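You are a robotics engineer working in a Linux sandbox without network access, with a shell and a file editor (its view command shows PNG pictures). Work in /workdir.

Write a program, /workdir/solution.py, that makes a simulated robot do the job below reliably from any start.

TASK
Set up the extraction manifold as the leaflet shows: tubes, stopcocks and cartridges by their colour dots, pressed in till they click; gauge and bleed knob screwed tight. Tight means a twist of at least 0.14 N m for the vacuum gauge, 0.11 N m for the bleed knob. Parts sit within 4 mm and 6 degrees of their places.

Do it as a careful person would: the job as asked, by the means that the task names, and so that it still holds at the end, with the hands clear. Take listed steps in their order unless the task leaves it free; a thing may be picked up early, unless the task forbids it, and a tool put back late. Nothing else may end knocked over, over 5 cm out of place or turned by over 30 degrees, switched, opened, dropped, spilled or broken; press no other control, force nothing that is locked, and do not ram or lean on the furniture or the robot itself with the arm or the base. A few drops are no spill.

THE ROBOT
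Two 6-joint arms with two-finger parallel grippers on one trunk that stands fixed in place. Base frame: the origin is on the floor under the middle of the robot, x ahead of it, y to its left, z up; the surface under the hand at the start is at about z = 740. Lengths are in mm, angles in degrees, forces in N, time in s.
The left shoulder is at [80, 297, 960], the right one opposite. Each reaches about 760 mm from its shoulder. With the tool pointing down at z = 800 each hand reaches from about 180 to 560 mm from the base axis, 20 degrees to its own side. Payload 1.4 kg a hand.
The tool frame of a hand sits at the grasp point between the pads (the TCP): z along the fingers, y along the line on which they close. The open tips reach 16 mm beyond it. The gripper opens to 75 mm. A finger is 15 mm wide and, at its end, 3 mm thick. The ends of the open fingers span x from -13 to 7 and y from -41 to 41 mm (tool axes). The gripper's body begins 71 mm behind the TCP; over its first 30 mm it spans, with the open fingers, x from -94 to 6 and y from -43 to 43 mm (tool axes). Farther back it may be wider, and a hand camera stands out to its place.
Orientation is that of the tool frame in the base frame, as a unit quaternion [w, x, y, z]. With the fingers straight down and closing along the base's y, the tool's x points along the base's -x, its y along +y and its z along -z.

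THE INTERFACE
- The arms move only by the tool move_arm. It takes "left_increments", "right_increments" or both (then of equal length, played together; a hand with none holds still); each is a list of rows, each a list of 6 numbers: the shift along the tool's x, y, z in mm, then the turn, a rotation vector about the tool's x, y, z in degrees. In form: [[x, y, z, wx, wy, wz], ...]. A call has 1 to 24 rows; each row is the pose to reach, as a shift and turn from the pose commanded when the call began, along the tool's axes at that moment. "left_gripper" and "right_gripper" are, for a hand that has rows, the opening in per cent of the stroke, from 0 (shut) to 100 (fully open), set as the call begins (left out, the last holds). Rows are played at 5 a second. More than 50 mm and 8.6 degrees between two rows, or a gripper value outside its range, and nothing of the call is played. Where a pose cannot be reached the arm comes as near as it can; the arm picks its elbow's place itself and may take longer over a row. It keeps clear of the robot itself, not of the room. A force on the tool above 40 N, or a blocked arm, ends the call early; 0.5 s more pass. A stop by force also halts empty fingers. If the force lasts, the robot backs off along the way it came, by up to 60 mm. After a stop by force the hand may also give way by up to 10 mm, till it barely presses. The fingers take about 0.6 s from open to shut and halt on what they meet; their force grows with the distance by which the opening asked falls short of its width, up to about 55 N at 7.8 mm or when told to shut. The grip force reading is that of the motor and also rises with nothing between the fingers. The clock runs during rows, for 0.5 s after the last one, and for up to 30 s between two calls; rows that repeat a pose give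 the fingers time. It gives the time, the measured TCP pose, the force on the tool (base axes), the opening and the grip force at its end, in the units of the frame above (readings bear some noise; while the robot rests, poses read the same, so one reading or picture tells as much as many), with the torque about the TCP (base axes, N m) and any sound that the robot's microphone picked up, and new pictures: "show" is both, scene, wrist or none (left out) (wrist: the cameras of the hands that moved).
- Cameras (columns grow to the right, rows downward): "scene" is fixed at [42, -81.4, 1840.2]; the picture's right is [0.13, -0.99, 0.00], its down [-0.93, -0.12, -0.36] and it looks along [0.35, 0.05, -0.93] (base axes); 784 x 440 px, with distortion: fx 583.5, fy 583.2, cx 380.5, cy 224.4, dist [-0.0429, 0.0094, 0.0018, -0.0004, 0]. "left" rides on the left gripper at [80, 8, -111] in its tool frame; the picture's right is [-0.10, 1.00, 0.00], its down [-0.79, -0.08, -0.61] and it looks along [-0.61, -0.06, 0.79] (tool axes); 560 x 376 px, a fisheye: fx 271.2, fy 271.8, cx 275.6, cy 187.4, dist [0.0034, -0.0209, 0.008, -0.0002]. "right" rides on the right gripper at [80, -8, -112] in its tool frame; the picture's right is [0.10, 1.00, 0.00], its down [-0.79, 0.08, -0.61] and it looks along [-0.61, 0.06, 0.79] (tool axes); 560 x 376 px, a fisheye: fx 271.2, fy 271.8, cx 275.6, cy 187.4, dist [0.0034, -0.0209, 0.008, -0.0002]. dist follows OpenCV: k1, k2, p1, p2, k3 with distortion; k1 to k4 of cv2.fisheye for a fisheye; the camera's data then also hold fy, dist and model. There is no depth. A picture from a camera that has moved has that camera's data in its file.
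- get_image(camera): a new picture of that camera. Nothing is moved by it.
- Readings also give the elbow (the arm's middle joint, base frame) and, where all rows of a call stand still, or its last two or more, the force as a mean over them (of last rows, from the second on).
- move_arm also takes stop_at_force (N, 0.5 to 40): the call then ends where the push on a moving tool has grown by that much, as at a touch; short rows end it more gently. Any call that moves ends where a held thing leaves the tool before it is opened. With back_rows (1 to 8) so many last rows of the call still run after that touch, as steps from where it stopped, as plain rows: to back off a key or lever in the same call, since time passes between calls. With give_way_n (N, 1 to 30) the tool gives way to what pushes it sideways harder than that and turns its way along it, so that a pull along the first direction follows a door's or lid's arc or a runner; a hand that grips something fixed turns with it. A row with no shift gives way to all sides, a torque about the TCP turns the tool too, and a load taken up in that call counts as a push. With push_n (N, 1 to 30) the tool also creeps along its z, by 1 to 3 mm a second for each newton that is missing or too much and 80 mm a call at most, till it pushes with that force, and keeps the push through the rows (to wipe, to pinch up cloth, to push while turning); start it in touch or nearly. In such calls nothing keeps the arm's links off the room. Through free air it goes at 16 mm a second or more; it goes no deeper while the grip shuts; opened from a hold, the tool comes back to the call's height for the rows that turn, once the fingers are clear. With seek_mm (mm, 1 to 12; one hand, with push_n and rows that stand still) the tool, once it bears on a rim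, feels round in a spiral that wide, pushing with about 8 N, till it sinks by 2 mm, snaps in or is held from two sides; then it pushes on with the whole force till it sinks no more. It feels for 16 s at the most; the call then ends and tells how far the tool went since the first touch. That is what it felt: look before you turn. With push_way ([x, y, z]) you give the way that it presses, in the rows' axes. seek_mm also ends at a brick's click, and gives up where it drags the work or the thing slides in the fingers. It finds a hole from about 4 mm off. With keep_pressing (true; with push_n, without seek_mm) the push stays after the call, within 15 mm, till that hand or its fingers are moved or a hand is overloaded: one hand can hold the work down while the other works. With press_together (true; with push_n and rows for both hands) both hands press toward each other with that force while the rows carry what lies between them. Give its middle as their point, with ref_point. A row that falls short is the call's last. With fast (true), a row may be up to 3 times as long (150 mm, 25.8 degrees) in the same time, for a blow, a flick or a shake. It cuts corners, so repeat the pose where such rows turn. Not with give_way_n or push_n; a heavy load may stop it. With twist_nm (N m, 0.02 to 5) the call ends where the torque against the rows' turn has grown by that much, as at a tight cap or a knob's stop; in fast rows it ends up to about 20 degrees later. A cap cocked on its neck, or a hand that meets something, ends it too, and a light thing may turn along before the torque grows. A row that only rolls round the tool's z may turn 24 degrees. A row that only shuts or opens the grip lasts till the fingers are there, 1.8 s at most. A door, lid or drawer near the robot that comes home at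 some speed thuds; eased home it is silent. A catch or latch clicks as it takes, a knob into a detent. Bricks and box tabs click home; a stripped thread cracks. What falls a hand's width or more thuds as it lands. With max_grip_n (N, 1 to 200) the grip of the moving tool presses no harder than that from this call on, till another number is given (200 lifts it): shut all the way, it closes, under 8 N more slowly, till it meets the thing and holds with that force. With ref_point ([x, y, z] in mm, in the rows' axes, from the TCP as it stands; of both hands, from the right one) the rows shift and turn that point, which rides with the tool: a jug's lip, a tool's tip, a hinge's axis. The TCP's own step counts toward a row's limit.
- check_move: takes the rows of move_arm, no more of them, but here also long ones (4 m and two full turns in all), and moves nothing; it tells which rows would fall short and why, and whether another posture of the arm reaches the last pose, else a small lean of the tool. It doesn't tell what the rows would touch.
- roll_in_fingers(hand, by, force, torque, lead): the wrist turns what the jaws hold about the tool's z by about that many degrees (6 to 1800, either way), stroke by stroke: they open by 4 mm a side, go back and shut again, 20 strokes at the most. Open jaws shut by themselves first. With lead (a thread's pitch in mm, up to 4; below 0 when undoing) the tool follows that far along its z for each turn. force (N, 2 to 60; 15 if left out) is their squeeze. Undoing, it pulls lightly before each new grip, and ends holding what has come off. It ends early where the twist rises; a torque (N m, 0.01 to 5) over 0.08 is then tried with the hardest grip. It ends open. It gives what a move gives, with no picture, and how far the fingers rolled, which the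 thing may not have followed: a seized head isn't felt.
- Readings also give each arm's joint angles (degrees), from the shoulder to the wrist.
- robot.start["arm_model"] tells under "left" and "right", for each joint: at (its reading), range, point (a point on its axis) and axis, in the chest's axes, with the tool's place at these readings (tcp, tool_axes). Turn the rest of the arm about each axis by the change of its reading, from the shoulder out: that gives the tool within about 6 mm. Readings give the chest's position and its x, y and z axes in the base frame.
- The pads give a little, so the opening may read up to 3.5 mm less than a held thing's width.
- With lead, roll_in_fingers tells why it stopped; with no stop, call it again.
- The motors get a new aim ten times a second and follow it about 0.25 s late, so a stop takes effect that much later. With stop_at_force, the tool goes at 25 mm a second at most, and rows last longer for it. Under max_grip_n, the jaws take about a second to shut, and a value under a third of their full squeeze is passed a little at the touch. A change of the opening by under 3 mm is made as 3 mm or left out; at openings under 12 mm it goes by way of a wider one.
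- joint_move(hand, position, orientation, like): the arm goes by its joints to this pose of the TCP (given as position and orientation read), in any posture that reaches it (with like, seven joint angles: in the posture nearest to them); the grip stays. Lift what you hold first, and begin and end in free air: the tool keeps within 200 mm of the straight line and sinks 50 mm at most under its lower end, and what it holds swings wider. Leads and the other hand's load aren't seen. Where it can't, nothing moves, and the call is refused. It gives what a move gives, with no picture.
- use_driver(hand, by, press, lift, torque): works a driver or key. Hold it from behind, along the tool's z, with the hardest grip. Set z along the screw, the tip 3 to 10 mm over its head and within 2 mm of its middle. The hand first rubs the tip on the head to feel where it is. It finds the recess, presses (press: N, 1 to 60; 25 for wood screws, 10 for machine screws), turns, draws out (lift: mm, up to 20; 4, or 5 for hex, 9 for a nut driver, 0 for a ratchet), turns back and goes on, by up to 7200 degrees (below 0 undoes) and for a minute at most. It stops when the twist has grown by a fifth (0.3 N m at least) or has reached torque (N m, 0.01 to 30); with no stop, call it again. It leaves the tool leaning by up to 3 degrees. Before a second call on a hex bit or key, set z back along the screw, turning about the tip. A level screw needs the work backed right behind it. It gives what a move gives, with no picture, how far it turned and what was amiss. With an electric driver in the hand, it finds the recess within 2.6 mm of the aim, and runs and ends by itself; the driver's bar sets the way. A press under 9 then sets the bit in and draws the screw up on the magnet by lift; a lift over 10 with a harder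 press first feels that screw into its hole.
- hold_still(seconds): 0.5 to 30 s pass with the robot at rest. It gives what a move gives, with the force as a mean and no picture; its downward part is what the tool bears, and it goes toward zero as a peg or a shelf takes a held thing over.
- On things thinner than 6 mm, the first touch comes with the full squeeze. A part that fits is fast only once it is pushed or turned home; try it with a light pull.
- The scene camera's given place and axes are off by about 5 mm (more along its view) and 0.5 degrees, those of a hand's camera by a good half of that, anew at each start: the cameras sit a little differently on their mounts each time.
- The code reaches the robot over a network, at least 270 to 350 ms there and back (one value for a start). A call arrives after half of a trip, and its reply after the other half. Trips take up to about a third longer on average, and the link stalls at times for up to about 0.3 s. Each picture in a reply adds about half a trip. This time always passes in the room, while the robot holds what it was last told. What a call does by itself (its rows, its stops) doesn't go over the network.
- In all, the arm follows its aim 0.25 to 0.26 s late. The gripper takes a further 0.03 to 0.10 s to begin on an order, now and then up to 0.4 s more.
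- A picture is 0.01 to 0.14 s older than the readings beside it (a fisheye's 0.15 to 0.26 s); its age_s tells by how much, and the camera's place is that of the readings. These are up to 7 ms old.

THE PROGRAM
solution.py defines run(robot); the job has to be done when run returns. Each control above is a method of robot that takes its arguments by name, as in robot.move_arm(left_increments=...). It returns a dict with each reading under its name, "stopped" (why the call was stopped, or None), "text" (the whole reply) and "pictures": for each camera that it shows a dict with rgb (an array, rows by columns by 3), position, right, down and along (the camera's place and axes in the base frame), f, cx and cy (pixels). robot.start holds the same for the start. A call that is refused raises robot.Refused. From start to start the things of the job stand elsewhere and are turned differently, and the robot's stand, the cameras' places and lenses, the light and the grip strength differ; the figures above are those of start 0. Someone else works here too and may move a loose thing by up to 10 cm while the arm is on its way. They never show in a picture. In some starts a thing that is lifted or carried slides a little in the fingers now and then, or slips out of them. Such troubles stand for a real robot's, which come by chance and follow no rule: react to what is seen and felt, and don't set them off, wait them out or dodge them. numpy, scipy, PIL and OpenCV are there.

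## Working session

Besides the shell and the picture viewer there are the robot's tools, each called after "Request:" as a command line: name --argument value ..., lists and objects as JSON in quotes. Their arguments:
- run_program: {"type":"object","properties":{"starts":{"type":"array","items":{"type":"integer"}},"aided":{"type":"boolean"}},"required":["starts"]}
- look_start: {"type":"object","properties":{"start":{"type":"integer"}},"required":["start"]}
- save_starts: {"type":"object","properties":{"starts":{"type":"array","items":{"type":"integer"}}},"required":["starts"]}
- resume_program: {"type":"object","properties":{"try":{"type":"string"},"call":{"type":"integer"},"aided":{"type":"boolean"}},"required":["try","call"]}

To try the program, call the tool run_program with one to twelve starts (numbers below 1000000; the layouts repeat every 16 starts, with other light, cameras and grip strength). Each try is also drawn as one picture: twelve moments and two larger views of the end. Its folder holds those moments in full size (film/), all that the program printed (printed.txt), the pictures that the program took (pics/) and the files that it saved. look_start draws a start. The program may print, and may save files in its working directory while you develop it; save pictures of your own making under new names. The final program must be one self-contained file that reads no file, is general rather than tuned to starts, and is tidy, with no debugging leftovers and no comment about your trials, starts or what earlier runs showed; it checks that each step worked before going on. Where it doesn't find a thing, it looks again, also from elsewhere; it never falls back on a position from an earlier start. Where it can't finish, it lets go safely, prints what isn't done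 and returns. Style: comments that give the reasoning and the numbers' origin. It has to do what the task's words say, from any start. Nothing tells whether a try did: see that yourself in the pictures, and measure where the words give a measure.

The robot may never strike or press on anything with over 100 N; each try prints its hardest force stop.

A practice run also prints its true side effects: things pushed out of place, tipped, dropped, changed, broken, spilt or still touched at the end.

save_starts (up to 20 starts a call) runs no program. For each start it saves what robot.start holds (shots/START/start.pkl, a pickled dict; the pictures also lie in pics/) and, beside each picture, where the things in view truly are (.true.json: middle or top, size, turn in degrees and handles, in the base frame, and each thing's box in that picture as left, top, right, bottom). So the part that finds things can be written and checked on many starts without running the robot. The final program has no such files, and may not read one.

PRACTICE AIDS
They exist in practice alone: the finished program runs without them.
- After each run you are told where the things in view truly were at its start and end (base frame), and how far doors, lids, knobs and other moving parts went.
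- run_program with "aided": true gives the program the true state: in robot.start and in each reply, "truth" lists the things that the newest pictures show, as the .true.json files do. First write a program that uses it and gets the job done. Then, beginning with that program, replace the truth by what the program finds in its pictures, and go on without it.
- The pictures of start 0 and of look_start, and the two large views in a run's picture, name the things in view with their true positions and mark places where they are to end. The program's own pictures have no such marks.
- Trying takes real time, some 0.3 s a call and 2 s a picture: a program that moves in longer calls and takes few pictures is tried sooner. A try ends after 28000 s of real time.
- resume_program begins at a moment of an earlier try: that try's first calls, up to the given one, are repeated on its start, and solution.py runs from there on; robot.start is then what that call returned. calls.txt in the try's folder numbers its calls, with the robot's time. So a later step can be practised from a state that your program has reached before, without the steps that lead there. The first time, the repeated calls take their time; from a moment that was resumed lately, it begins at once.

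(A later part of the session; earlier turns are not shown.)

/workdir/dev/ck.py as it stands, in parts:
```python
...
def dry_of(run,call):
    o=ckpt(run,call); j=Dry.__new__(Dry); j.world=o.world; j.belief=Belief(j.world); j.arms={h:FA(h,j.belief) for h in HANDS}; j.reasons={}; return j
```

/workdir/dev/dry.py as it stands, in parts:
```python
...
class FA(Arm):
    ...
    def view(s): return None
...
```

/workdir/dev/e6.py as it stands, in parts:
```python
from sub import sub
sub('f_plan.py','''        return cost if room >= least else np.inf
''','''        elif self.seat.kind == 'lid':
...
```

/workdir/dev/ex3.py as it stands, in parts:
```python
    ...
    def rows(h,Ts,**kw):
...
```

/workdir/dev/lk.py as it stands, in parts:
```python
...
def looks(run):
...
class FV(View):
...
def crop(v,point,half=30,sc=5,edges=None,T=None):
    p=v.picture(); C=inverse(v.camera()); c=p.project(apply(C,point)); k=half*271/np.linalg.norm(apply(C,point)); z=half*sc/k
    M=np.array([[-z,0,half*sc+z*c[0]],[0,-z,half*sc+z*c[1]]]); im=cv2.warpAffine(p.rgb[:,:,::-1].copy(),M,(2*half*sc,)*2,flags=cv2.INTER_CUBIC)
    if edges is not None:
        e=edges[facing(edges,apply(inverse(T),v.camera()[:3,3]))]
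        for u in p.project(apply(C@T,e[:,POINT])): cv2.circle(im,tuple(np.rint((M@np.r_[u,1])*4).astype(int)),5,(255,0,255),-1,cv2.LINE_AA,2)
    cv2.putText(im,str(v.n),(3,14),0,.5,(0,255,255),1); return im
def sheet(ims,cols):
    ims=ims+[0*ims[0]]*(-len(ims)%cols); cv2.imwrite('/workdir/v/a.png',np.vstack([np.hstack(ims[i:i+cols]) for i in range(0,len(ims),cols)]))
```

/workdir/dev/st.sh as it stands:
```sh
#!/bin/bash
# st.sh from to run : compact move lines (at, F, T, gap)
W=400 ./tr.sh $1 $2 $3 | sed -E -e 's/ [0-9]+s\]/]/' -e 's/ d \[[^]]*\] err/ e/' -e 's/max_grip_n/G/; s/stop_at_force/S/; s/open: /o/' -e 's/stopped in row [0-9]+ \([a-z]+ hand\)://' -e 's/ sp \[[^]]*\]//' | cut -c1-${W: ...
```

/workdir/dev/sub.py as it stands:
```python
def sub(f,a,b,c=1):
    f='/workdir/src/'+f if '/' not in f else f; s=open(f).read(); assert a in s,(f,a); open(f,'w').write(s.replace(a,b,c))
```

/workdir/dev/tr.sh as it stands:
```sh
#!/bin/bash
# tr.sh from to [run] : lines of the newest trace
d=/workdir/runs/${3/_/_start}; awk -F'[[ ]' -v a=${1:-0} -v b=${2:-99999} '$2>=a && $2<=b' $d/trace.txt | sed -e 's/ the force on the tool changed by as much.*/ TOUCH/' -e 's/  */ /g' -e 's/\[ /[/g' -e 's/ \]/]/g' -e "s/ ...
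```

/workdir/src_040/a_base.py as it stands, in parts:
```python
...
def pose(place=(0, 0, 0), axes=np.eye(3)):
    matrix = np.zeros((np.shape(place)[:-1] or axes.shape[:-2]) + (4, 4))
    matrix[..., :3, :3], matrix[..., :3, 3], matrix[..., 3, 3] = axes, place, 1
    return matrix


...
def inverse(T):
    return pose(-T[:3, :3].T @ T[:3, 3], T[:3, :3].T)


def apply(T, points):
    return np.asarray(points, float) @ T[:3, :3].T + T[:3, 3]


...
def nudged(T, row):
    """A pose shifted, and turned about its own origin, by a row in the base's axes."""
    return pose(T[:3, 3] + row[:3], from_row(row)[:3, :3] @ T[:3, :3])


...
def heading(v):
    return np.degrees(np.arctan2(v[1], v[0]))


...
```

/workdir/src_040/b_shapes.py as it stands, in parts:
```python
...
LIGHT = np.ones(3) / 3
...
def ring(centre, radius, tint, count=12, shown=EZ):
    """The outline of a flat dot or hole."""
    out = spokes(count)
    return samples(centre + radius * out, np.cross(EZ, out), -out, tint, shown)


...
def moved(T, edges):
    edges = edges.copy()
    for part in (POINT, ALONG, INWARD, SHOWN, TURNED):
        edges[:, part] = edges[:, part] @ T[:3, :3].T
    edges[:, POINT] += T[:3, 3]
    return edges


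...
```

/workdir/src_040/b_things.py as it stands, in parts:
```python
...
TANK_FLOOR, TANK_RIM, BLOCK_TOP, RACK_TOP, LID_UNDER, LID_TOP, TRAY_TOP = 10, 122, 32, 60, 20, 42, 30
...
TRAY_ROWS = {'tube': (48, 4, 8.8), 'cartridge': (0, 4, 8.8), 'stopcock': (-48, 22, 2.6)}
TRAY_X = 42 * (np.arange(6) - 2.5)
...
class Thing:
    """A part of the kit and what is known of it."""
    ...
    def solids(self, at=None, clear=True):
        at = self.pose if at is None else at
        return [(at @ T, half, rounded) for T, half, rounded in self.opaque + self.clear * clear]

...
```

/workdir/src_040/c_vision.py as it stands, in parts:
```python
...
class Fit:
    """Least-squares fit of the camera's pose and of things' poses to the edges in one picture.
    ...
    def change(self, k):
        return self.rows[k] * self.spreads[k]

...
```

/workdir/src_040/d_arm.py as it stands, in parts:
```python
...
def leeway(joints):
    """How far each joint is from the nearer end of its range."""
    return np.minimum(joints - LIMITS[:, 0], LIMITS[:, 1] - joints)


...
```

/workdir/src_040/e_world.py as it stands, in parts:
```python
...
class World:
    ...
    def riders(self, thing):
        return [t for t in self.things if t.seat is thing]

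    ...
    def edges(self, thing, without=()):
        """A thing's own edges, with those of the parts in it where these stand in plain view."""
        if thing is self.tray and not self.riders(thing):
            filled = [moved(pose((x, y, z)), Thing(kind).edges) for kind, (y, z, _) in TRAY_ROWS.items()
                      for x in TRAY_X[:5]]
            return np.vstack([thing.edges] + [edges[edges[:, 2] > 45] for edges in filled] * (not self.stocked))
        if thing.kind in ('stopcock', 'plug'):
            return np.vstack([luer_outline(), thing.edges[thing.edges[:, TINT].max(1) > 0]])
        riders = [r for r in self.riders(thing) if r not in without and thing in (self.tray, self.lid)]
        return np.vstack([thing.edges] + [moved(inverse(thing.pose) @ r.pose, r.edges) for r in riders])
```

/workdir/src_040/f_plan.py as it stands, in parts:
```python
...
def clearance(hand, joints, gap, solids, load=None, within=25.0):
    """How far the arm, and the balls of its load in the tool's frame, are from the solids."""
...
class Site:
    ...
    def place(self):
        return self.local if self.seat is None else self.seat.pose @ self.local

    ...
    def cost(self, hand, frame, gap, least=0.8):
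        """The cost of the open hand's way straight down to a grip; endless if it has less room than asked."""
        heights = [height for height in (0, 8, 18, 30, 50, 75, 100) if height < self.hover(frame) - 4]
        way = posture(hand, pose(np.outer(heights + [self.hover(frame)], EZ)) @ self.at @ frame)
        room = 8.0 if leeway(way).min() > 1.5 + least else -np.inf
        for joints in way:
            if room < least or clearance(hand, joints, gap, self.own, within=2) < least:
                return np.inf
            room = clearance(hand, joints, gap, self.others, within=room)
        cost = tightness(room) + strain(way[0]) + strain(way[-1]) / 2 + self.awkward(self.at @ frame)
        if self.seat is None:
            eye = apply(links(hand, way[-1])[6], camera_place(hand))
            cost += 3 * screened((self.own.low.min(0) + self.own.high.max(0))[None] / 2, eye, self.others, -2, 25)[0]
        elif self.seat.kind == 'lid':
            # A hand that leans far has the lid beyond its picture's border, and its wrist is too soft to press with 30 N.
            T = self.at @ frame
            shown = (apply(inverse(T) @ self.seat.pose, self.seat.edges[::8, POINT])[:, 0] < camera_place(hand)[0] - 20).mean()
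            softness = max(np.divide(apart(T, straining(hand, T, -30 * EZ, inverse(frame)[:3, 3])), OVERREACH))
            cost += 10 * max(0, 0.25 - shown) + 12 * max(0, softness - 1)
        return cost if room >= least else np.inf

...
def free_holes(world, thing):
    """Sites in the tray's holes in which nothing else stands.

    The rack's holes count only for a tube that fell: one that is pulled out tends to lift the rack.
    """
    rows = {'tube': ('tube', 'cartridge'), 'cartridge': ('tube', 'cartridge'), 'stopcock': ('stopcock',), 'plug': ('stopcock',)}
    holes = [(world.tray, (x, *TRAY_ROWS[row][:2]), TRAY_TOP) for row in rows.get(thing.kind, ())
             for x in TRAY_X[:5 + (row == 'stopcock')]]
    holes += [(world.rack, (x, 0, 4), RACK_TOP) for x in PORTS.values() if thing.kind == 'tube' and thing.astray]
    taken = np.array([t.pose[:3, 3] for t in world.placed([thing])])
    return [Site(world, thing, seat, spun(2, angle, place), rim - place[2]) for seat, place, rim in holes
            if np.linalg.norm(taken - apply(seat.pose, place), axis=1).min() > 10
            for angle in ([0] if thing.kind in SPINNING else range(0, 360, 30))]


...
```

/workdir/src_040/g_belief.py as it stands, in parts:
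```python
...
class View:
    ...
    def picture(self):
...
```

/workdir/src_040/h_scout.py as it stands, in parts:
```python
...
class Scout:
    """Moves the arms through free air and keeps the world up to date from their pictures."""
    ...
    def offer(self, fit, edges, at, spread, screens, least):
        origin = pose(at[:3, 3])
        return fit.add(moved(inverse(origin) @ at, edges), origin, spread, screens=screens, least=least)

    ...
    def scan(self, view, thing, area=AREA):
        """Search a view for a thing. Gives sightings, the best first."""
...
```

View /workdir/v/a.png

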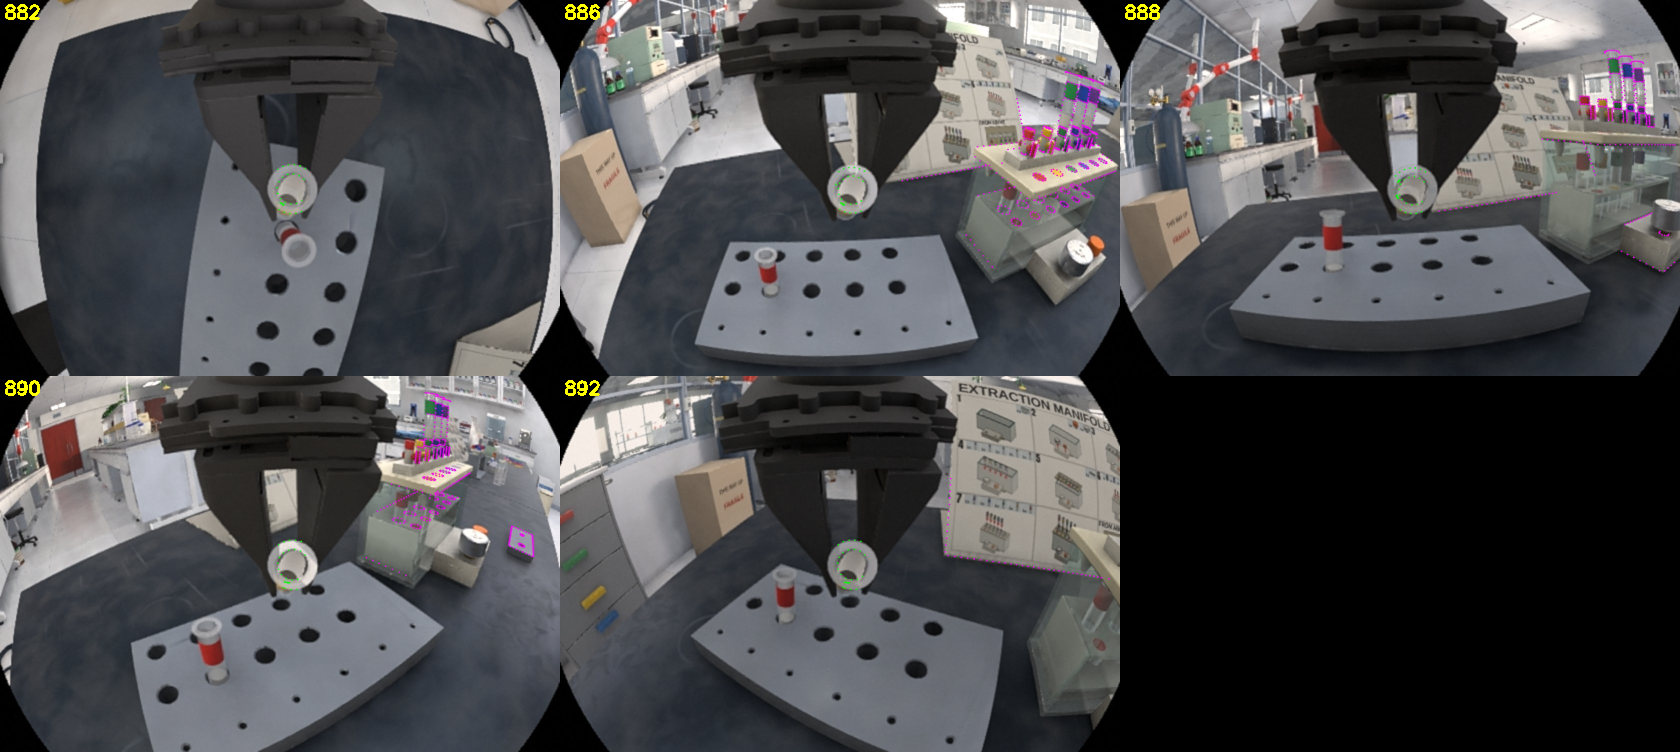

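```bash
cd /workdir; cat src/b_things.py; grep -n "def " src/b_shapes.py; cat dev/ck.py dev/lk.py
```

```text
# ---------------------------------------------------------------- the kit

# Frames: x runs from the red dot to the grey one, dots and levers face -y, z = 0 is the foot.
# The sizes were measured on the kit with the cameras.
COLOURS = ('red', 'yellow', 'green', 'blue', 'purple')
PORTS = dict(zip(COLOURS + ('grey',), 36 * (np.arange(6) - 2.5)))
TANK_FLOOR, TANK_RIM, BLOCK_TOP, RACK_TOP, LID_UNDER, LID_TOP, TRAY_TOP = 10, 122, 32, 60, 20, 42, 30
LID_HEIGHT = 104
VALVE_HOLES = {'gauge': (-32, -93.3), 'knob': (32, -93.3)}
# Rows of the tray: their y, the height of a part's foot in them, and the radius of their holes.
TRAY_ROWS = {'tube': (48, 4, 8.8), 'cartridge': (0, 4, 8.8), 'stopcock': (-48, 22, 2.6)}
TRAY_X = 42 * (np.arange(6) - 2.5)
# The coloured band of a part: its radius, and the heights between which it lies.
BANDS = {'tube': (8.1, 78.2, 96), 'cartridge': (7.8, 44.4, 64), 'stopcock': (5.9, 26, 34.7)}
# Parts that are the same at any spin about their axis.
SPINNING = ('tube', 'cartridge', 'plug', 'gauge', 'knob')


def tank_shape():
    teal, centre = np.array(TINTS['teal']), (0, -79.7)
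    edges = [frame(118.3, 45.2, TANK_RIM, teal, skyline=False), frame(111, 38, TANK_RIM, -teal, skyline=False),
             frame(56.3, 34.6, BLOCK_TOP, LIGHT, centre, step=7), skirt(56.3, 34.6, 1, LIGHT, centre, (EX, -EX, -EY)),
             ring((*VALVE_HOLES['gauge'], BLOCK_TOP), 6.5, -LIGHT), ring((*VALVE_HOLES['knob'], BLOCK_TOP), 4, -LIGHT)]
    glass = [block((-118.3, 118.3), y, (0, TANK_RIM)) for y in ((-45.2, -38), (38, 45.2))]
    glass += [block(x, (-45.2, 45.2), (0, TANK_RIM)) for x in ((-118.3, -111), (111, 118.3))]
    solids = [block((-56.3, 56.3), (-114.3, -45), (0, BLOCK_TOP)), block((56, 86), (-85, -74), (10, 22))]
    return edges, solids, glass


def rack_shape():
    edges = [frame(109, 36.3, RACK_TOP, LIGHT), skirt(109, 36.3, 0, LIGHT, sides=(EX, -EX))]
    for colour, x in PORTS.items():
        edges += [ring((x, -24.2, RACK_TOP), 6.7, TINTS[colour], 10), ring((x, 0, RACK_TOP), 8.5, -LIGHT, 10)]
    return edges, [block((-109, 109), (-36, 36), (0, RACK_TOP)), block((-3, 3), (-15, 15), (RACK_TOP, 108))], []


def lid_shape():
    edges = [frame(122, 48, 30, LIGHT), skirt(122, 48, LID_UNDER, LIGHT), frame(109, 12.2, LID_TOP, (-0.6, -0.6, 1.3))]
    for colour, x in PORTS.items():
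        edges += [ring((x, -29.2, 30), 7.6, TINTS[colour], 10), ring((x, 0, LID_TOP), 2.8, -LIGHT, 8)]
    solids = [block((-122, 122), (-48, 48), (LID_UNDER, 30)), block((-109, 109), (-12, 12), (30, LID_TOP))]
    return edges, solids, [block((-109, 109), (-36, 36), (0, LID_UNDER))]


def tray_shape():
    return [frame(128, 70, TRAY_TOP, LIGHT, skyline=False)], [block((-128, 128), (-70, 70), (0, TRAY_TOP))], []


def stand_shape():
    edges = [frame(65, 28, 15, LIGHT, skyline=False, step=7), ring((-32, 0, 15), 7, -LIGHT), ring((32, 0, 15), 4.4, -LIGHT)]
    return edges, [block((-65, 65), (-28, 28), (0, 15))], []


def leaflet_shape():
    sheet = spun(0, 60, (0, 0, 3))
    edges = [line((-211, 0, 0), (211, 0, 0), EY, LIGHT)]
    edges += [line((x, 0, 0), (x, 150, 0), -np.sign(x) * EX, LIGHT) for x in (-211, 211)]
    board = block((-211, 211), (0, 350), (-30, 0))
    return [moved(sheet, np.vstack(edges))], [(sheet @ board[0], *board[1:]), block((-211, 211), (0, 160), (0, 6))], []


def tube_shape(colour=None):
    edges = [barrel(8.1, 40, 100, LIGHT, '-f'), barrel(8.1, 8, 40, LIGHT, '--')]
    if colour:
        edges.append(barrel(*BANDS['tube'], TINTS[colour]))
    return edges, [], [rod(8, 0, 100)]


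def cartridge_shape(colour=None):
    edges = [barrel(10.5, 72.5, 74, LIGHT, '-f', 1), barrel(7.7, 11, 44, LIGHT, '--', 5), barrel(1.9, 0, 6, LIGHT, 'f-')]
    if colour:
        edges.append(barrel(*BANDS['cartridge'], TINTS[colour]))
    return edges, [rod(7.8, 9, 73), rod(10.5, 72.5, 74), rod(2, 0, 9)], []


def held_cartridge_outline(colour):
    """A cartridge from close by. In the fingers' shade its band is dark rather than coloured."""
    tint = np.array(TINTS[colour]) / 2 - LIGHT
    borders, flanks = barrel(*BANDS['cartridge'], tint, 'bb', 0), barrel(*BANDS['cartridge'], tint, '--', 6)
    mouth = [barrel(10.5, 72.5, 74, LIGHT, 'b-', 0), ring((0, 0, 74), 6.5, LIGHT, 16)]
    return np.vstack([*cartridge_shape()[0], *mouth, either(flanks), borders, moved(spun(2, 13), borders)])


def stopcock_shape(colour=None):
    edges = [ring((0, 0, 35), 2.7, -LIGHT, 8)]
    if colour:
        edges += [barrel(*BANDS['stopcock'], TINTS[colour], 'bf', 2), posts(1.5, 2, 9.3, 25, TINTS[colour], (0, -12))]
    return edges, [rod(6, 8, 35), rod(2, 0, 8), block((-3.5, 3.5), (-15, 0), (10, 25))], []


def lever_outline(colour):
    """What tells from any side how a stopcock is turned: the lever's ends, and its hub, which goes right through."""
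    tint, hub = TINTS[colour], spun(0, 90, (0, 0, 17))
    return np.vstack([frame(1.5, 2, 25, tint, (0, -12)), skirt(1.5, 2, 9.3, tint, (0, -12)),
                      moved(hub, barrel(3.8, 5.5, 10, tint, '--', 2)), moved(hub, barrel(3.8, -7.3, -5.5, tint, 'f-', 1))])


def luer_outline():
    """The stem and body of a stopcock or the plug, which only stand out away from the pale tray and lid."""
    return either(np.vstack([barrel(2, 0, 7, LIGHT, 'f-'), barrel(5.8, 8, 26, LIGHT, 'f-', 4)]))


def plug_shape():
    return [ring((0, 0, 26), 5.7, LIGHT), barrel(5.7, 8, 25, -LIGHT, 'b-', 2)], [rod(5.7, 8, 26), rod(2, 0, 8)], []


def gauge_shape():
    edges = [ring((0, 0, 39.6), 20.6, LIGHT, 36), either(barrel(20.7, 18.1, 40, LIGHT, 'ff')), near_rim(20.3, 18.6, -EZ),
             barrel(5.5, 0, 10, TINTS['brass'], 'f-'), barrel(9.3, 9.2, 18, TINTS['brass'], 'f-')]
    return edges, [rod(21, 18, 40), rod(9, 10, 18), rod(5.5, 0, 10)], []


def knob_shape():
    edges = [barrel(12.9, 13.4, 28.4, TINTS['orange'], 'ff'), barrel(3.6, 0, 9.7, TINTS['brass'], 'f-', 2),
             barrel(7, 9.7, 13.4, TINTS['brass'], '--', 1), ring((0, 0, 9.7), 7, (-1, 0.7, 0.3), 14, -EZ),
             near_rim(12.7, 28.4, EZ), near_rim(12.7, 13.4, -EZ)]
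    return edges, [rod(13, 14, 28), rod(3.6, 0, 14)], []


SHAPES = dict(tank=tank_shape, rack=rack_shape, lid=lid_shape, tray=tray_shape, stand=stand_shape,
              leaflet=leaflet_shape, tube=tube_shape, cartridge=cartridge_shape, stopcock=stopcock_shape,
              plug=plug_shape, gauge=gauge_shape, knob=knob_shape)
# Stubby parts have much the same outline in several poses, so their colours have to tell how they lie:
# each surface with its colour (None for the part's own), the merit of showing it, and the cost of not.
COATS = {'gauge': [(coat(5.5, 0, 16), 'brass', 20, 8), (coat(21, 18, 40, 11), 'dull', 0, 100)],
         'knob': [(coat(3.6, 0, 12), 'brass', 15, 4), (coat(13, 14, 28, 7), 'orange', 0, 20)],
         'stopcock': [(coat(5.9, 26, 35), None, 0, 20), (line((0, -13, 11), (0, -13, 25), EY, NONE, 2, least=-1), None, 5, 8)]}


def on_side(radius, middle, slant=0.0):
    return spun(1, 90 - slant, (0, 0, radius)) @ pose((0, 0, -middle))


# The ways in which a thing can rest on the bench; those not named only stand.
RESTS = {'gauge': [pose(), on_side(21, 29), spun(1, 180, (0, 0, 40)), on_side(22.8, 29, 40)],
         'knob': [pose(), on_side(13, 21), spun(1, 180, (0, 0, 28)), on_side(14.7, 21, 33)],
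         'cartridge': [on_side(9.1, 41, 2.5)], 'tube': [on_side(8, 50)],
         'stopcock': [on_side(height, 21) @ spun(2, roll) for height, roll in ((6, 6), (6, 174), (7.4, -90))], 'plug': [on_side(5.7, 17)]}
# One that fell or was pushed may also have landed on its end, or lean on something.
ON_END = {'cartridge': [pose(), spun(1, 180, (0, 0, 74))], 'tube': [pose()], 'stopcock': [pose()], 'plug': [pose()]}
PROPPED = {'gauge': [on_side(23, 29, slant) for slant in (-22, 22)], 'knob': [on_side(14, 21, -22)],
           'cartridge': [on_side(height, 41, slant) for height, slant in ((18, -20), (18, 20), (30, 43), (38, 65))],
           'tube': [on_side(height, 50, slant) for height, slant in ((22, -18), (22, 18), (38, 40), (47, 58), (50, 73))],
           'stopcock': [on_side(11, 21, slant) @ spun(2, roll) for slant in (-20, 20) for roll in (6, 174)],
           'plug': [on_side(9, 17, slant) for slant in (-20, 20)]}


class Thing:
    """A part of the kit and what is known of it."""

    def __init__(self, kind, colour=None):
        self.kind = kind
        self.pose = None
        self.seat, self.depth = None, 0.0
        self.holder, self.missed = None, 0
        self.astray = self.vouched = self.done = False
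        self.paint(colour)

    def paint(self, colour):
        self.colour = colour
        self.name = f'{colour} {self.kind}' if colour else self.kind
        edges, self.opaque, self.clear = SHAPES[self.kind](*[colour] * (self.kind in TRAY_ROWS))
        self.edges = np.vstack(edges)

    def solids(self, at=None, clear=True):
        at = self.pose if at is None else at
        return [(at @ T, half, rounded) for T, half, rounded in self.opaque + self.clear * clear]

    def is_round(self):
        """Whether it stands so that turning it on the bench changes nothing."""
        return self.kind in SPINNING and abs(self.pose[2, 2]) > 0.9

    def rests(self, at, anywhere=False):
        """Whether this is a pose in which it lies on the bench, or on any level top."""
        ways = RESTS.get(self.kind, [pose()]) + ON_END.get(self.kind, [])
        return any(np.abs(at - raised(rest, BENCH))[2, :4 - anywhere].max() < 1e-3 for rest in ways)

    def marks(self):
        """Points of the thing by whose colour it can be picked out of a picture."""
        if self.kind in ('rack', 'lid'):
            y, z = (-24.2, RACK_TOP) if self.kind == 'rack' else (-29.2, 30)
            return [((PORTS[colour], y, z), colour) for colour in COLOURS]
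        if self.kind in BANDS:
            return [((0, 0, np.mean(BANDS[self.kind][1:])), self.colour)]
        return dict(tank=[((0, -41.6, TANK_RIM), 'teal'), ((0, 41.6, TANK_RIM), 'teal')],
                    tray=[((105, 20, TRAY_TOP), 'pale')], stand=[((0, 0, 15), 'pale')],
                    leaflet=[((0, 5, 12), 'pale')], plug=[((0, 0, 17), 'pale')],
                    gauge=[((0, 0, 36), 'pale'), ((0, 0, 8), 'yellow')], knob=[((0, 0, 21), 'orange')])[self.kind]


16:def samples(points, along, inward, tint, shown=EZ, turned=NONE, least=0.15):
22:def line(start, end, inward, tint, step=10, **faces):
29:def spokes(count, phase=0.0):
34:def ring(centre, radius, tint, count=12, shown=EZ):
40:def frame(x, y, z, tint, centre=(0, 0), skyline=True, step=10):
47:def skirt(x, y, z, tint, centre=(0, 0), sides=(EX, -EX, EY, -EY)):
54:def posts(x, y, low, high, tint, centre):
62:def barrel(radius, low, high, tint, ends='bb', count=3):
77:def near_rim(radius, z, face):
83:def coat(radius, low, high, bore=0.0):
91:def either(edges):
96:def moved(T, edges):
104:def block(x, y, z, rounded=0.0):
110:def rod(radius, low, high, x=0.0, y=0.0):
117:    def __init__(self, solids):
124:    def distance(self, points, within):
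137:    def top(self, points):
146:def outside(a, b):
# load a checkpoint's world offline
from dry import *
import glob,pickle
class Un(pickle.Unpickler):
    def persistent_load(s,n): return None if n=='LOG' else globals()[n]
def ckpt(run,call):
    fs=sorted(glob.glob(f"/workdir/runs/{run.replace('_','_start')}/s0*.pkl")+glob.glob(f"/workdir/runs/{run.replace('_','_start')}/s1*.pkl")); f=[f for f in fs if int(f[-8:-4])>=call][0]
    job=Un(open(f,'rb')).load()
    for t in job.world.things: t.paint(t.colour)
    return job
def dry_of(run,call):
    o=ckpt(run,call); j=Dry.__new__(Dry); j.world=o.world; j.belief=Belief(j.world); j.arms={h:FA(h,j.belief) for h in HANDS}; j.reasons={}; return j
# recorded looks of a run: picture + tool pose
from ck import *
def looks(run):
    d='/workdir/runs/'+run.replace('_','_start'); L={}
    with open(d+'/looks.pkl','rb') as f:
        while True:
            try: r=pickle.load(f); L[r['n']]=r
            except EOFError: break
    with open(d+'/log.pkl','rb') as f:
        while True:
            try: n,name,kw,o=pickle.load(f)
            except EOFError: break
            if n in L: L[n]['data']=o['pictures'][L[n]['hand']]
    return L
def data_of(r):
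    p=dict(r['data']); p['rgb']=cv2.imdecode(np.frombuffer(p['rgb'],np.uint8),1); return p
class FV(View):
    def __init__(s,j,r):
        s.arm=j.arms[r['hand']]; s.arm.mount=r['mount']; s.data=data_of(r); s.gap=r['gap']; s.T=r['tool']; s.joints=posture(r['hand'],s.T); s.load=None; s.n=r['n']
    def tool(s): return s.T
def crop(v,point,half=30,sc=5,edges=None,T=None):
    p=v.picture(); C=inverse(v.camera()); c=p.project(apply(C,point)); k=half*271/np.linalg.norm(apply(C,point)); z=half*sc/k
    M=np.array([[-z,0,half*sc+z*c[0]],[0,-z,half*sc+z*c[1]]]); im=cv2.warpAffine(p.rgb[:,:,::-1].copy(),M,(2*half*sc,)*2,flags=cv2.INTER_CUBIC)
    if edges is not None:
        e=edges[facing(edges,apply(inverse(T),v.camera()[:3,3]))]
        for u in p.project(apply(C@T,e[:,POINT])): cv2.circle(im,tuple(np.rint((M@np.r_[u,1])*4).astype(int)),5,(255,0,255),-1,cv2.LINE_AA,2)
    cv2.putText(im,str(v.n),(3,14),0,.5,(0,255,255),1); return im
def sheet(ims,cols):
    ims=ims+[0*ims[0]]*(-len(ims)%cols); cv2.imwrite('/workdir/v/a.png',np.vstack([np.hstack(ims[i:i+cols]) for i in range(0,len(ims),cols)]))
```

```bash
cd /workdir/dev; grep -n "TRAY_ROWS\|TRAY_X" ../src/*.py | cut -c1-170; cat > p1.py <<'EOF'
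from sub import sub
sub('b_things.py',"""TRAY_X = 42 * (np.arange(6) - 2.5)
""","""TRAY_X = 42 * (np.arange(6) - 2.5)
TRAY_HOLES = [(row, (x, y, z), radius) for row, (y, z, radius) in TRAY_ROWS.items() for x in TRAY_X[:5 + (row == 'stopcock')]]
""")
sub('f_plan.py',"""    holes = [(world.tray, (x, *TRAY_ROWS[row][:2]), TRAY_TOP) for row in rows.get(thing.kind, ())
             for x in TRAY_X[:5 + (row == 'stopcock')]]
""","""    holes = [(world.tray, place, TRAY_TOP) for row, place, _ in TRAY_HOLES if row in rows.get(thing.kind, ())]
""")
sub('f_plan.py',"""        room = 8.0 if leeway(way).min() > 1.5 + least else -np.inf
""","""        # Nothing else may stand between the fingers either, as they go this way shut too.
        room = clearance(hand, way[0], 0, self.others, within=8) if leeway(way).min() > 1.5 + least else -np.inf
""")
sub('e_world.py','''        """A thing's own edges, with those of the parts in it where these stand in plain view."""
        if thing is self.tray and not self.riders(thing):
            filled = [moved(pose((x, y, z)), Thing(kind).edges) for kind, (y, z, _) in TRAY_ROWS.items()
                      for x in TRAY_X[:5]]
            return np.vstack([thing.edges] + [edges[edges[:, 2] > 45] for edges in filled] * (not self.stocked))
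''','''        """A thing's own edges, with those of the parts that stand in plain view in it, and of the tray's empty holes."""
        if thing is self.tray and not self.stocked:
            filled = [moved(pose(place), Thing(row).edges) for row, place, _ in TRAY_HOLES if place[0] < TRAY_X[5]]
            return np.vstack([thing.edges] + [edges[edges[:, 2] > 45] for edges in filled])
''')
sub('e_world.py','''        riders = [r for r in self.riders(thing) if r not in without and thing in (self.tray, self.lid)]
        return np.vstack([thing.edges] + [moved(inverse(thing.pose) @ r.pose, r.edges) for r in riders])
''','''        riders = {r: inverse(thing.pose) @ r.pose for r in self.riders(thing) if thing in (self.tray, self.lid)}
        rims = [ring((x, y, TRAY_TOP), radius, -LIGHT, 8) for _, (x, y, _), radius in TRAY_HOLES
                if thing is self.tray and all(np.hypot(*T[:2, 3] - (x, y)) > 10 for T in riders.values())]
        return np.vstack([thing.edges] + rims + [moved(T, r.edges) for r, T in riders.items() if r not in without])
''')
EOF
python p1.py; head -12 dry.py; cat > t160.py <<'EOF'
from lk import *
import sys
L=looks('040_155')
j=dry_of('040_155',759); w=j.world
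def setup(r):
    for t in w.things:
        if t.name in r['things']:
            p,s,d=r['things'][t.name]; t.pose=p; t.seat=s and getattr(w,s); t.depth=d; t.holder=None
        elif t.name==r['load']: t.holder=j.arms[r['hand']]; t.seat=None
for n in (886,888,890,892,962,964,978):
    if n not in L: continue
    r=L[n]; setup(r); w.tray.astray=True
    v=FV(j,r); j.belief.spread=lambda *a: np.array([1,1,1,.3,.3,.3])
    print(n,' '.join(f'{s.merit:.0f}/{s.share*100:.0f}@{s.middle[0]:.0f},{s.middle[1]:.0f} h{heading(s.pose[:,0]):.0f}' for s in Scout.scan(j,v,w.tray,[(266,766),(11,511)])[:4]))
EOF
OMP_NUM_THREADS=1 python t160.py
```

```text
../src/b_things.py:11:TRAY_ROWS = {'tube': (48, 4, 8.8), 'cartridge': (0, 4, 8.8), 'stopcock': (-48, 22, 2.6)}
../src/b_things.py:12:TRAY_X = 42 * (np.arange(6) - 2.5)
../src/b_things.py:162:        edges, self.opaque, self.clear = SHAPES[self.kind](*[colour] * (self.kind in TRAY_ROWS))
../src/e_world.py:18:        self.parts = {kind: [Thing(kind) for _ in COLOURS] for kind in TRAY_ROWS}
../src/e_world.py:73:            filled = [moved(pose((x, y, z)), Thing(kind).edges) for kind, (y, z, _) in TRAY_ROWS.items()
../src/e_world.py:74:                      for x in TRAY_X[:5]]
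../src/f_plan.py:303:    holes = [(world.tray, (x, *TRAY_ROWS[row][:2]), TRAY_TOP) for row in rows.get(thing.kind, ())
../src/f_plan.py:304:             for x in TRAY_X[:5 + (row == 'stopcock')]]
../src/h_scout.py:336:        holes = [(kind, world.tray.pose @ pose((x, y, z))) for kind, (y, z, _) in TRAY_ROWS.items() for x in TRAY_X]
../src/h_scout.py:351:        for row, kind in enumerate(TRAY_ROWS):
../src/j_job.py:137:        tubes, cartridges, stopcocks = (sorted(world.parts[kind], key=lambda t: -PORTS[t.colour]) for kind in TRAY_ROWS)
# offline dry run of the planner with a fake robot
from t10 import full
from lib import *
import sys,time,copy,traceback
np.set_printoptions(precision=0,suppress=True)
def world_of(s):
    o=full(s); w=World()
    for a,b in zip(w.things,o.things):
        a.paint(b.colour); a.pose=b.pose.copy()
        if b.seat is not None: a.seat=w.tray; a.depth=770-a.pose[2,3]
    if s==15: w.stand.pose=pose((0,-60,0))@w.stand.pose
    w.stocked=True; w.mark_borders(); return w
886 186/86@527,274 h-98 33/46@539,357 h-98 16/42@527,274 h82
888 135/73@527,274 h-98 37/47@533,316 h-98 10/40@539,357 h-98 6/39@527,274 h82
890 123/74@527,274 h-98 51/53@534,316 h-98 26/46@540,357 h-98
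892 145/79@527,272 h-98 8/40@539,355 h-98
962 88/98@528,274 h-98 32/72@534,316 h-98
964 136/77@528,274 h-98 7/39@540,357 h-98
978 194/88@528,271 h-98 77/58@533,312 h-98 37/47@540,354 h-98 23/44@528,272 h82
```

```bash
cd /workdir/dev; cat > t161.py <<'EOF'
from lk import *
import sys
np.set_printoptions(precision=2,suppress=True)
D=[]
for run in sys.argv[1:]:
    L=looks(run); j=dry_of(run,0); w=j.world
    for n,r in L.items():
        if n<70 or 'tray' not in r['things'] or np.linalg.norm((r['things']['tray'][0]-r['tool'])[:2,3])>135: continue
        for t in w.things:
            if t.name in r['things']:
                p,s,d=r['things'][t.name]; t.pose=p; t.seat=s and getattr(w,s); t.depth=d; t.holder=None
            elif t.name==r['load']: t.holder=j.arms[r['hand']]; t.seat=None
        v=FV(j,r); pic=v.picture(); out=[]
        load=[t for t in w.things if t.name==r['load']]
        screens=w.screens(more=load[0].solids(r['tool']@r['hold'],False) if load else ())
        full_=w.edges(w.tray); n0=len(w.tray.edges); nr=8*(16-len(w.riders(w.tray)))
        for e in (np.vstack([full_[:n0],full_[n0+nr:]]),full_):
            fit=Fit(pic,r['tool'],r['mount'],1.3*r['spread'])
            ok=Scout.offer(j,fit,e,w.tray.pose,np.array([1.4,1.4,.5,.2,.2,.6]),screens,.58)
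            T=inverse(fit.pose(0))@nudged(w.tray.pose,fit.change(1)) if ok else None
            out.append((ok,fit.last['count'],fit.last['share'],T))
        p=apply(inverse(w.tray.pose),r['tool'][:3,3]); p[2]=40
        if out[0][0] and out[1][0]:
            d=(apply(out[1][3],p)-apply(out[0][3],p))@r['tool'][:3,:3].T@w.tray.pose[:3,:3]; D.append(np.r_[d,out[0][1:3],out[1][1:3]])
            if np.abs(d).max()>.7 or out[1][2]<.7: print(run,n,d,out[0][1:3],out[1][1:3],len(w.riders(w.tray)))
        else: print(run,n,'FAIL',[o[:3] for o in out])
D=np.array(D); print(len(D),D.mean(0),D.std(0))
EOF
OMP_NUM_THREADS=1 python t161.py 040_153 040_154 040_159 040_167 040_160 2>&1 | tail -30
```

```text
040_153 347 [ 0.01 -0.05 -0.08] (218, 0.692063492063492) (231, 0.6637931034482759) 10
040_153 349 [ 0.03  0.02 -0.04] (191, 0.6474576271186441) (214, 0.6465256797583081) 10
040_160 368 [ 0.   -0.01 -0.06] (160, 0.6060606060606061) (181, 0.6114864864864865) 10
040_160 370 [ 0.04  0.01 -0.05] (180, 0.7058823529411765) (200, 0.6993006993006993) 10
040_160 594 [-0.03 -0.09 -0.07] (163, 0.6995708154506438) (206, 0.6866666666666666) 5
99 [  0.    -0.05  -0.03 222.58   0.88 249.88   0.85] [ 0.04  0.09  0.05 76.12  0.07 68.62  0.06]
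```

```bash
cd /workdir/dev; cat >> t160.py <<'EOF'
    if n in (886,892):
        s=Scout.scan(j,v,w.tray,[(266,766),(11,511)])[0]
        ims=globals().setdefault('IMS',[]); ims.append(crop(v,apply(s.pose,(0,0,30)),half=140,sc=3,edges=w.edges(w.tray),T=s.pose))
sheet(IMS,2)
EOF
sed -i 's/(886,888,890,892,962,964,978)/(886,892)/' t160.py; OMP_NUM_THREADS=1 python t160.py
```

```text
886 186/86@527,274 h-98 33/46@539,357 h-98 16/42@527,274 h82
892 145/79@527,272 h-98 8/40@539,355 h-98
```

View /workdir/v/a.png

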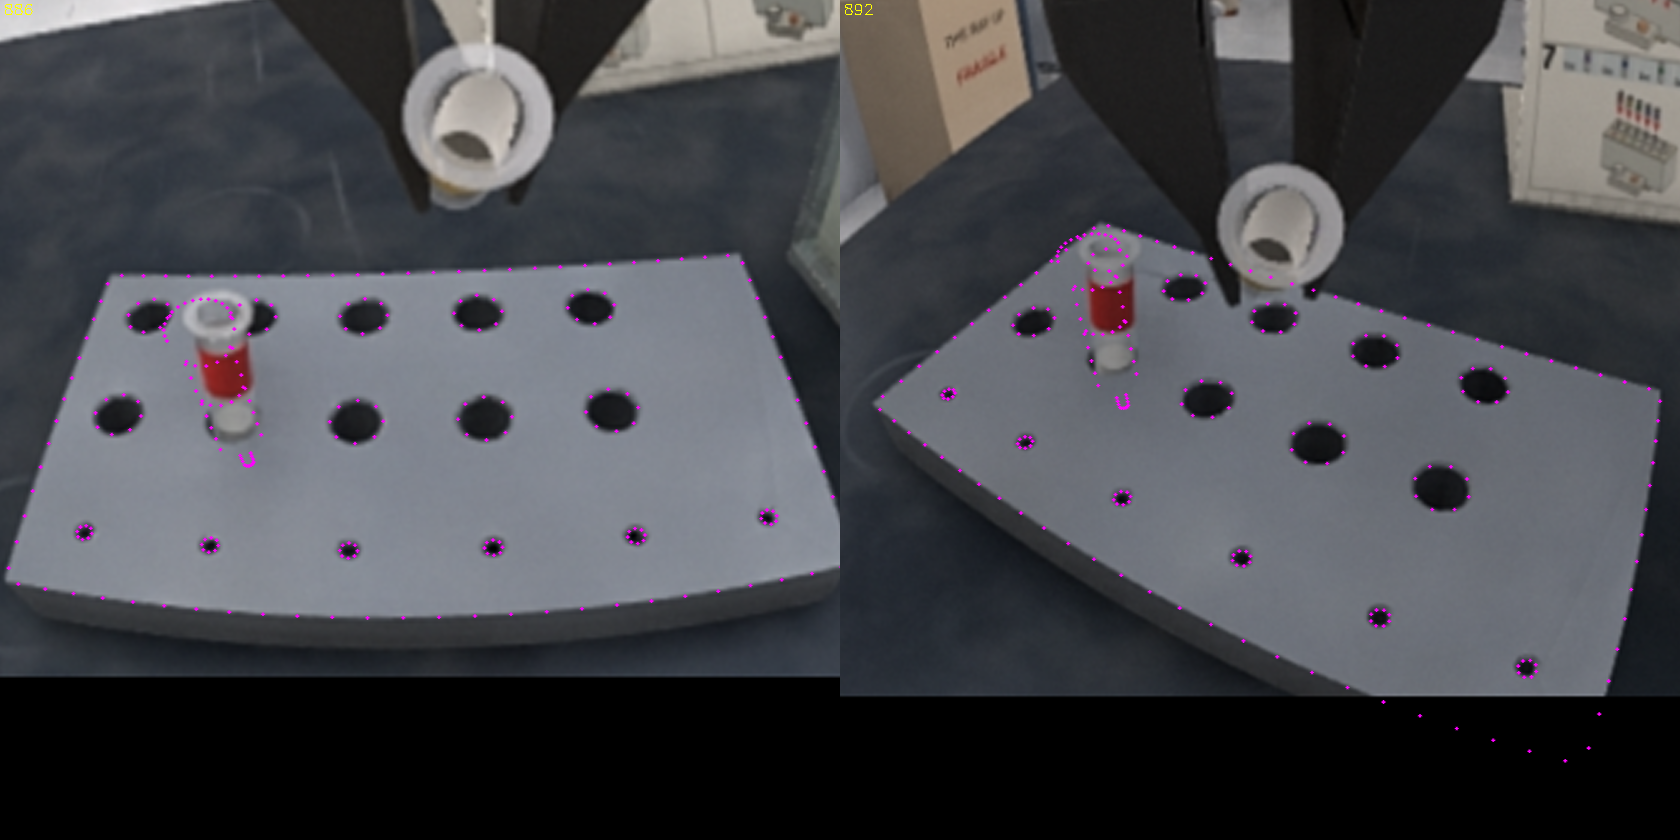

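```bash
cd /workdir/dev; W=170 ./st.sh 176 222 040_161 | grep -v offset
```

```text
[176] look r d [-0.2 -0. 0.5 0. -0. -0.] rack:100/74 leaflet:17/94 knob:41/84
[177] r 2 e [0.2 1.6 0.6] 0.1 at [345.2 -395.6 788.] F [0.2 0.1 0.5] T [0 1 0] gap 41.6 
[178] look r d [-0.2 -0.1 0.2 -0. -0. 0.] rack:100/74 leaflet:14/88 knob:44/88
[179] r 5 e [0.7 -0.4 0.5] 0.2 at [345.8 -397.4 769.9] F [0.4 -0.4 1.3] T [-1 2 2] gap 41.6 {S: 6}
[180] r 1 e [1.2 -0.7 0.5] 0.2 at [346.3 -397.7 769.9] F [0.3 -0.6 0.4] T [0 -4 -1] gap 24.3 {G: 200, o0.0}
[181] r 4 e [-0.5 -0.4 -1.3] 0.2 at [345.9 -398.1 798.6] F [-1.4 0.6 0.3] T [-2 -3 1] gap 24.3 
[181] >> put knob@tank[32. -93.3 32.]
[182] r 6 e [0.1 -0.8 -1.] 0.3 at [330.9 -335. 856.8] F [0.4 -1. -0.3] T [-4 -2 3] gap 24.3 
[183] r 8 e [-0.9 -0. -0.] 0.1 at [312.7 -209.3 857.7] F [1.2 1.2 -0.6] T [2 4 4] gap 24.3 
[184] r 6 e [-2.2 -0.2 0.1] 0.3 at [311.4 -129.5 832.9] F [0.3 -0.2 0.3] T [-2 0 2] gap 24.3 
[185] look r d [0.4 0.2 -0.3 0. -0.1 0.1] lid:115/72 tray:436/74 rack:102/78 tank:65/97 leaflet:21/91 HELD [1.1 0.3 0.4 0.2 1.4 -0.] 37 0.82
[186] r 6 e [1.9 0.4 0.3] 0.2 at [314.5 -129.5 814.6] F [-0.7 -0.1 -0.2] T [2 4 -1] gap 24.3 
[187] look r d [-0.1 0.1 -0. 0. 0. 0.] rack:96/79 tray:389/69 tank:31/97 leaflet:20/95 HELD [0.7 0. 0.1 0.4 -1. -0.] 31 0.69
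[188] r 4 e [-0.4 -0. 0.2] 0.5 at [312.9 -129.8 808.4] F [-1.4 -0.9 0.1] T [0 -1 -2] gap 24.3 {S: 8}
[189] r 2 e [-0.3 -1. -0.1] 0.2 at [312.9 -130.4 805.6] F [-0.3 -0.8 -0.5] T [0 -2 -2] gap 24.3 {S: 8}
[190] r 1 e [0.4 -0.1 0.5] 0.4 at [313.2 -129. 805.7] F [-0.4 -0.6 0.5] T [1 0 3] gap 24.3 {S: 8}
[191] r 4 e [0.5 -0.6 6.2] 0.5 at [313.2 -129.5 804.9] F [-1. 0.1 1.3] T [-5 -16 -1] gap 24.3 {S: 6}  TOUCH
[192] r 2 e [3.5 3. 1.5] 1.4 at [311.7 -129.6 803.9] F [-0.1 -0.8 0.9] T [-1 1 -3] gap 24.3 
[193] r 1 e [0.2 0.7 0.] 0.4 at [311.9 -128.9 803.9] F [1.9 0. -0.2] T [4 3 -3] gap 24.3 
[194] r 5 e [0.2 -0.2 0.4] 0.8 at [312. -128.2 803.8] F [0.2 -1.1 0.5] T [-2 -2 0] gap 24.3 
[195] r 7 e [-0.7 0.6 -0.8] 0.5 at [311.2 -127.6 812.1] F [-0.5 0.2 -0.6] T [0 0 -2] gap 24.3 {S: 7}
[196] r 1 e [-0.9 0.9 -0.3] 0.4 at [311. -127.9 816.4] F [0.5 0.3 -0.4] T [1 -2 1] gap 24.3 
[197] r 17 e [0.2 -0. -0.5] 0.5 at [313.4 -129.5 814.2] F [-0.5 -0.3 -0.3] T [1 0 -2] gap 24.3 
[198] look r d [-0.1 -0.5 0. 0. -0. 0.] rack:99/79 tray:390/71 tank:40/100 leaflet:19/83 HELD [1. -0. 0.1 0.4 -5.9 0.] 30 0.68
[199] r 8 e [0.1 -0.8 3.7] 1.0 at [313.5 -130.2 812.2] F [-1.1 0. 1.3] T [-2 -7 -2] gap 24.3 {S: 8}  TOUCH
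[200] r 4 e [-0.1 -0.7 6.6] 0.6 at [313.2 -130.1 812.6] F [-0.8 1.5 1.4] T [-7 -7 5] gap 24.3 {S: 8}  TOUCH
[201] r 7 e [-0.6 -1.5 14.1] 0.1 at [312.4 -130.4 813.1] F [-0.5 0.8 1.6] T [-8 -16 -1] gap 24.3 {S: 6}  TOUCH
[202] r 8 e [-0.6 -2.8 13.6] 0.4 at [312.5 -131.8 812.6] F [-1.1 -0.1 0.9] T [-3 -7 -2] gap 24.3 {S: 11}  TOUCH
[203] r 1 e [1.6 0.3 -1.2] 0.5 at [313.7 -130.9 815.8] F [0.7 1.2 -0.4] T [3 -1 2] gap 24.3 
[204] r 1 e [-0.5 0.1 -0.3] 0.3 at [312.8 -129.4 814.6] F [-0.2 -1.1 0.1] T [0 1 5] gap 24.3 
[205] look r d [0. -0.1 0.1 -0. 0. -0.] lid:96/67 rack:100/81 tray:386/70 tank:64/94 leaflet:19/86 HELD [1.3 0.2 0.3 0.1 -2.8 -0.] 34 0.76
[206] r 5 e [-0.7 -1. 0.9] 0.6 at [313.2 -130.2 809.1] F [-0.9 -1.6 -1.7] T [-1 -2 2] gap 24.3 {S: 8}  TOUCH
[207] r 2 e [-0.3 -1. 3.5] 0.9 at [313.8 -130.5 809.1] F [-1. -1.4 -0.7] T [-1 -3 0] gap 24.3 {S: 8}  TOUCH
[208] r 3 e [-0.6 -1.1 3.6] 0.5 at [313.5 -130.6 808.7] F [-0.4 0.5 -0.9] T [1 -2 3] gap 24.3 {S: 8}  TOUCH
[209] r 3 e [-1.2 -0.2 3.4] 0.2 at [312.9 -129.7 808.] F [-0.1 0.9 -1.1] T [1 -2 1] gap 24.3 {S: 8}  TOUCH
[210] r 5 e [-1.6 -0.3 8.9] 0.2 at [312.7 -130. 807.5] F [0. 0.7 0.6] T [-6 -14 -3] gap 24.3 {S: 6}  TOUCH
[211] r 5 e [-1.8 -1. 8.1] 0.2 at [312.3 -130.4 806.7] F [-1. 0.1 3.] T [-10 -22 -1] gap 24.3 {S: 11}  TOUCH
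[212] r 2 e [1.1 -0.2 -0.7] 0.4 at [313.4 -130.6 816.] F [0.2 0.2 -0.5] T [1 0 -1] gap 24.3 
[213] r 1 e [0.8 0.3 1.4] 0.3 at [313.4 -129.6 816.] F [0. 0.2 -0.6] T [0 1 2] gap 24.3 
[214] look r d [-0.4 -0.8 -0.3 0.1 -0.1 0.] tray:388/69 rack:100/79 tank:52/93 leaflet:18/82 HELD [1.3 0.2 0.3 -0.1 -2.8 -0.] 35 0.78
[215] r 5 e [-0.8 -0.6 0.1] 0.3 at [310.4 -130.8 808.1] F [0. -0.6 -0.2] T [-1 -2 -6] gap 24.3 {S: 8}
[216] r 2 e [-0.5 0. -0.1] 0.3 at [310.7 -130.2 805.4] F [-4.5 -1.5 4.5] T [-6 -39 -5] gap 24.3 {S: 8}
[217] r 4 e [-0.5 -0.1 7.] 0.4 at [311.1 -130.9 805.6] F [-0.7 -0.1 -0.5] T [3 -10 2] gap 24.3 {S: 6}  TOUCH
[218] r 4 e [-0.6 -0.4 6.8] 0.3 at [310.6 -130.5 805.4] F [-3.1 1.1 5.6] T [-18 -48 0] gap 24.3 {S: 11}  TOUCH
[219] r 2 e [3.4 1.7 0.9] 1.0 at [309.8 -130.1 805.2] F [-0.5 -0.1 4.5] T [-15 -39 -4] gap 24.3 
[220] r 2 e [-2.4 1.4 -0.7] 1.3 at [311.1 -130.8 805.9] F [-1.7 -0.4 0.2] T [-5 -10 4] gap 24.3 
[221] r 1 e [-0.5 0.2 -0.3] 0.6 at [310.7 -130.6 805.7] F [-5.7 1. 6.1] T [-14 -62 -6] gap 24.3 
[222] r 6 e [-0.8 3.4 -0.2] 1.5 at [309.8 -126.3 805.1] F [-2. -0.1 1.] T [0 -16 7] gap 24.3 
```

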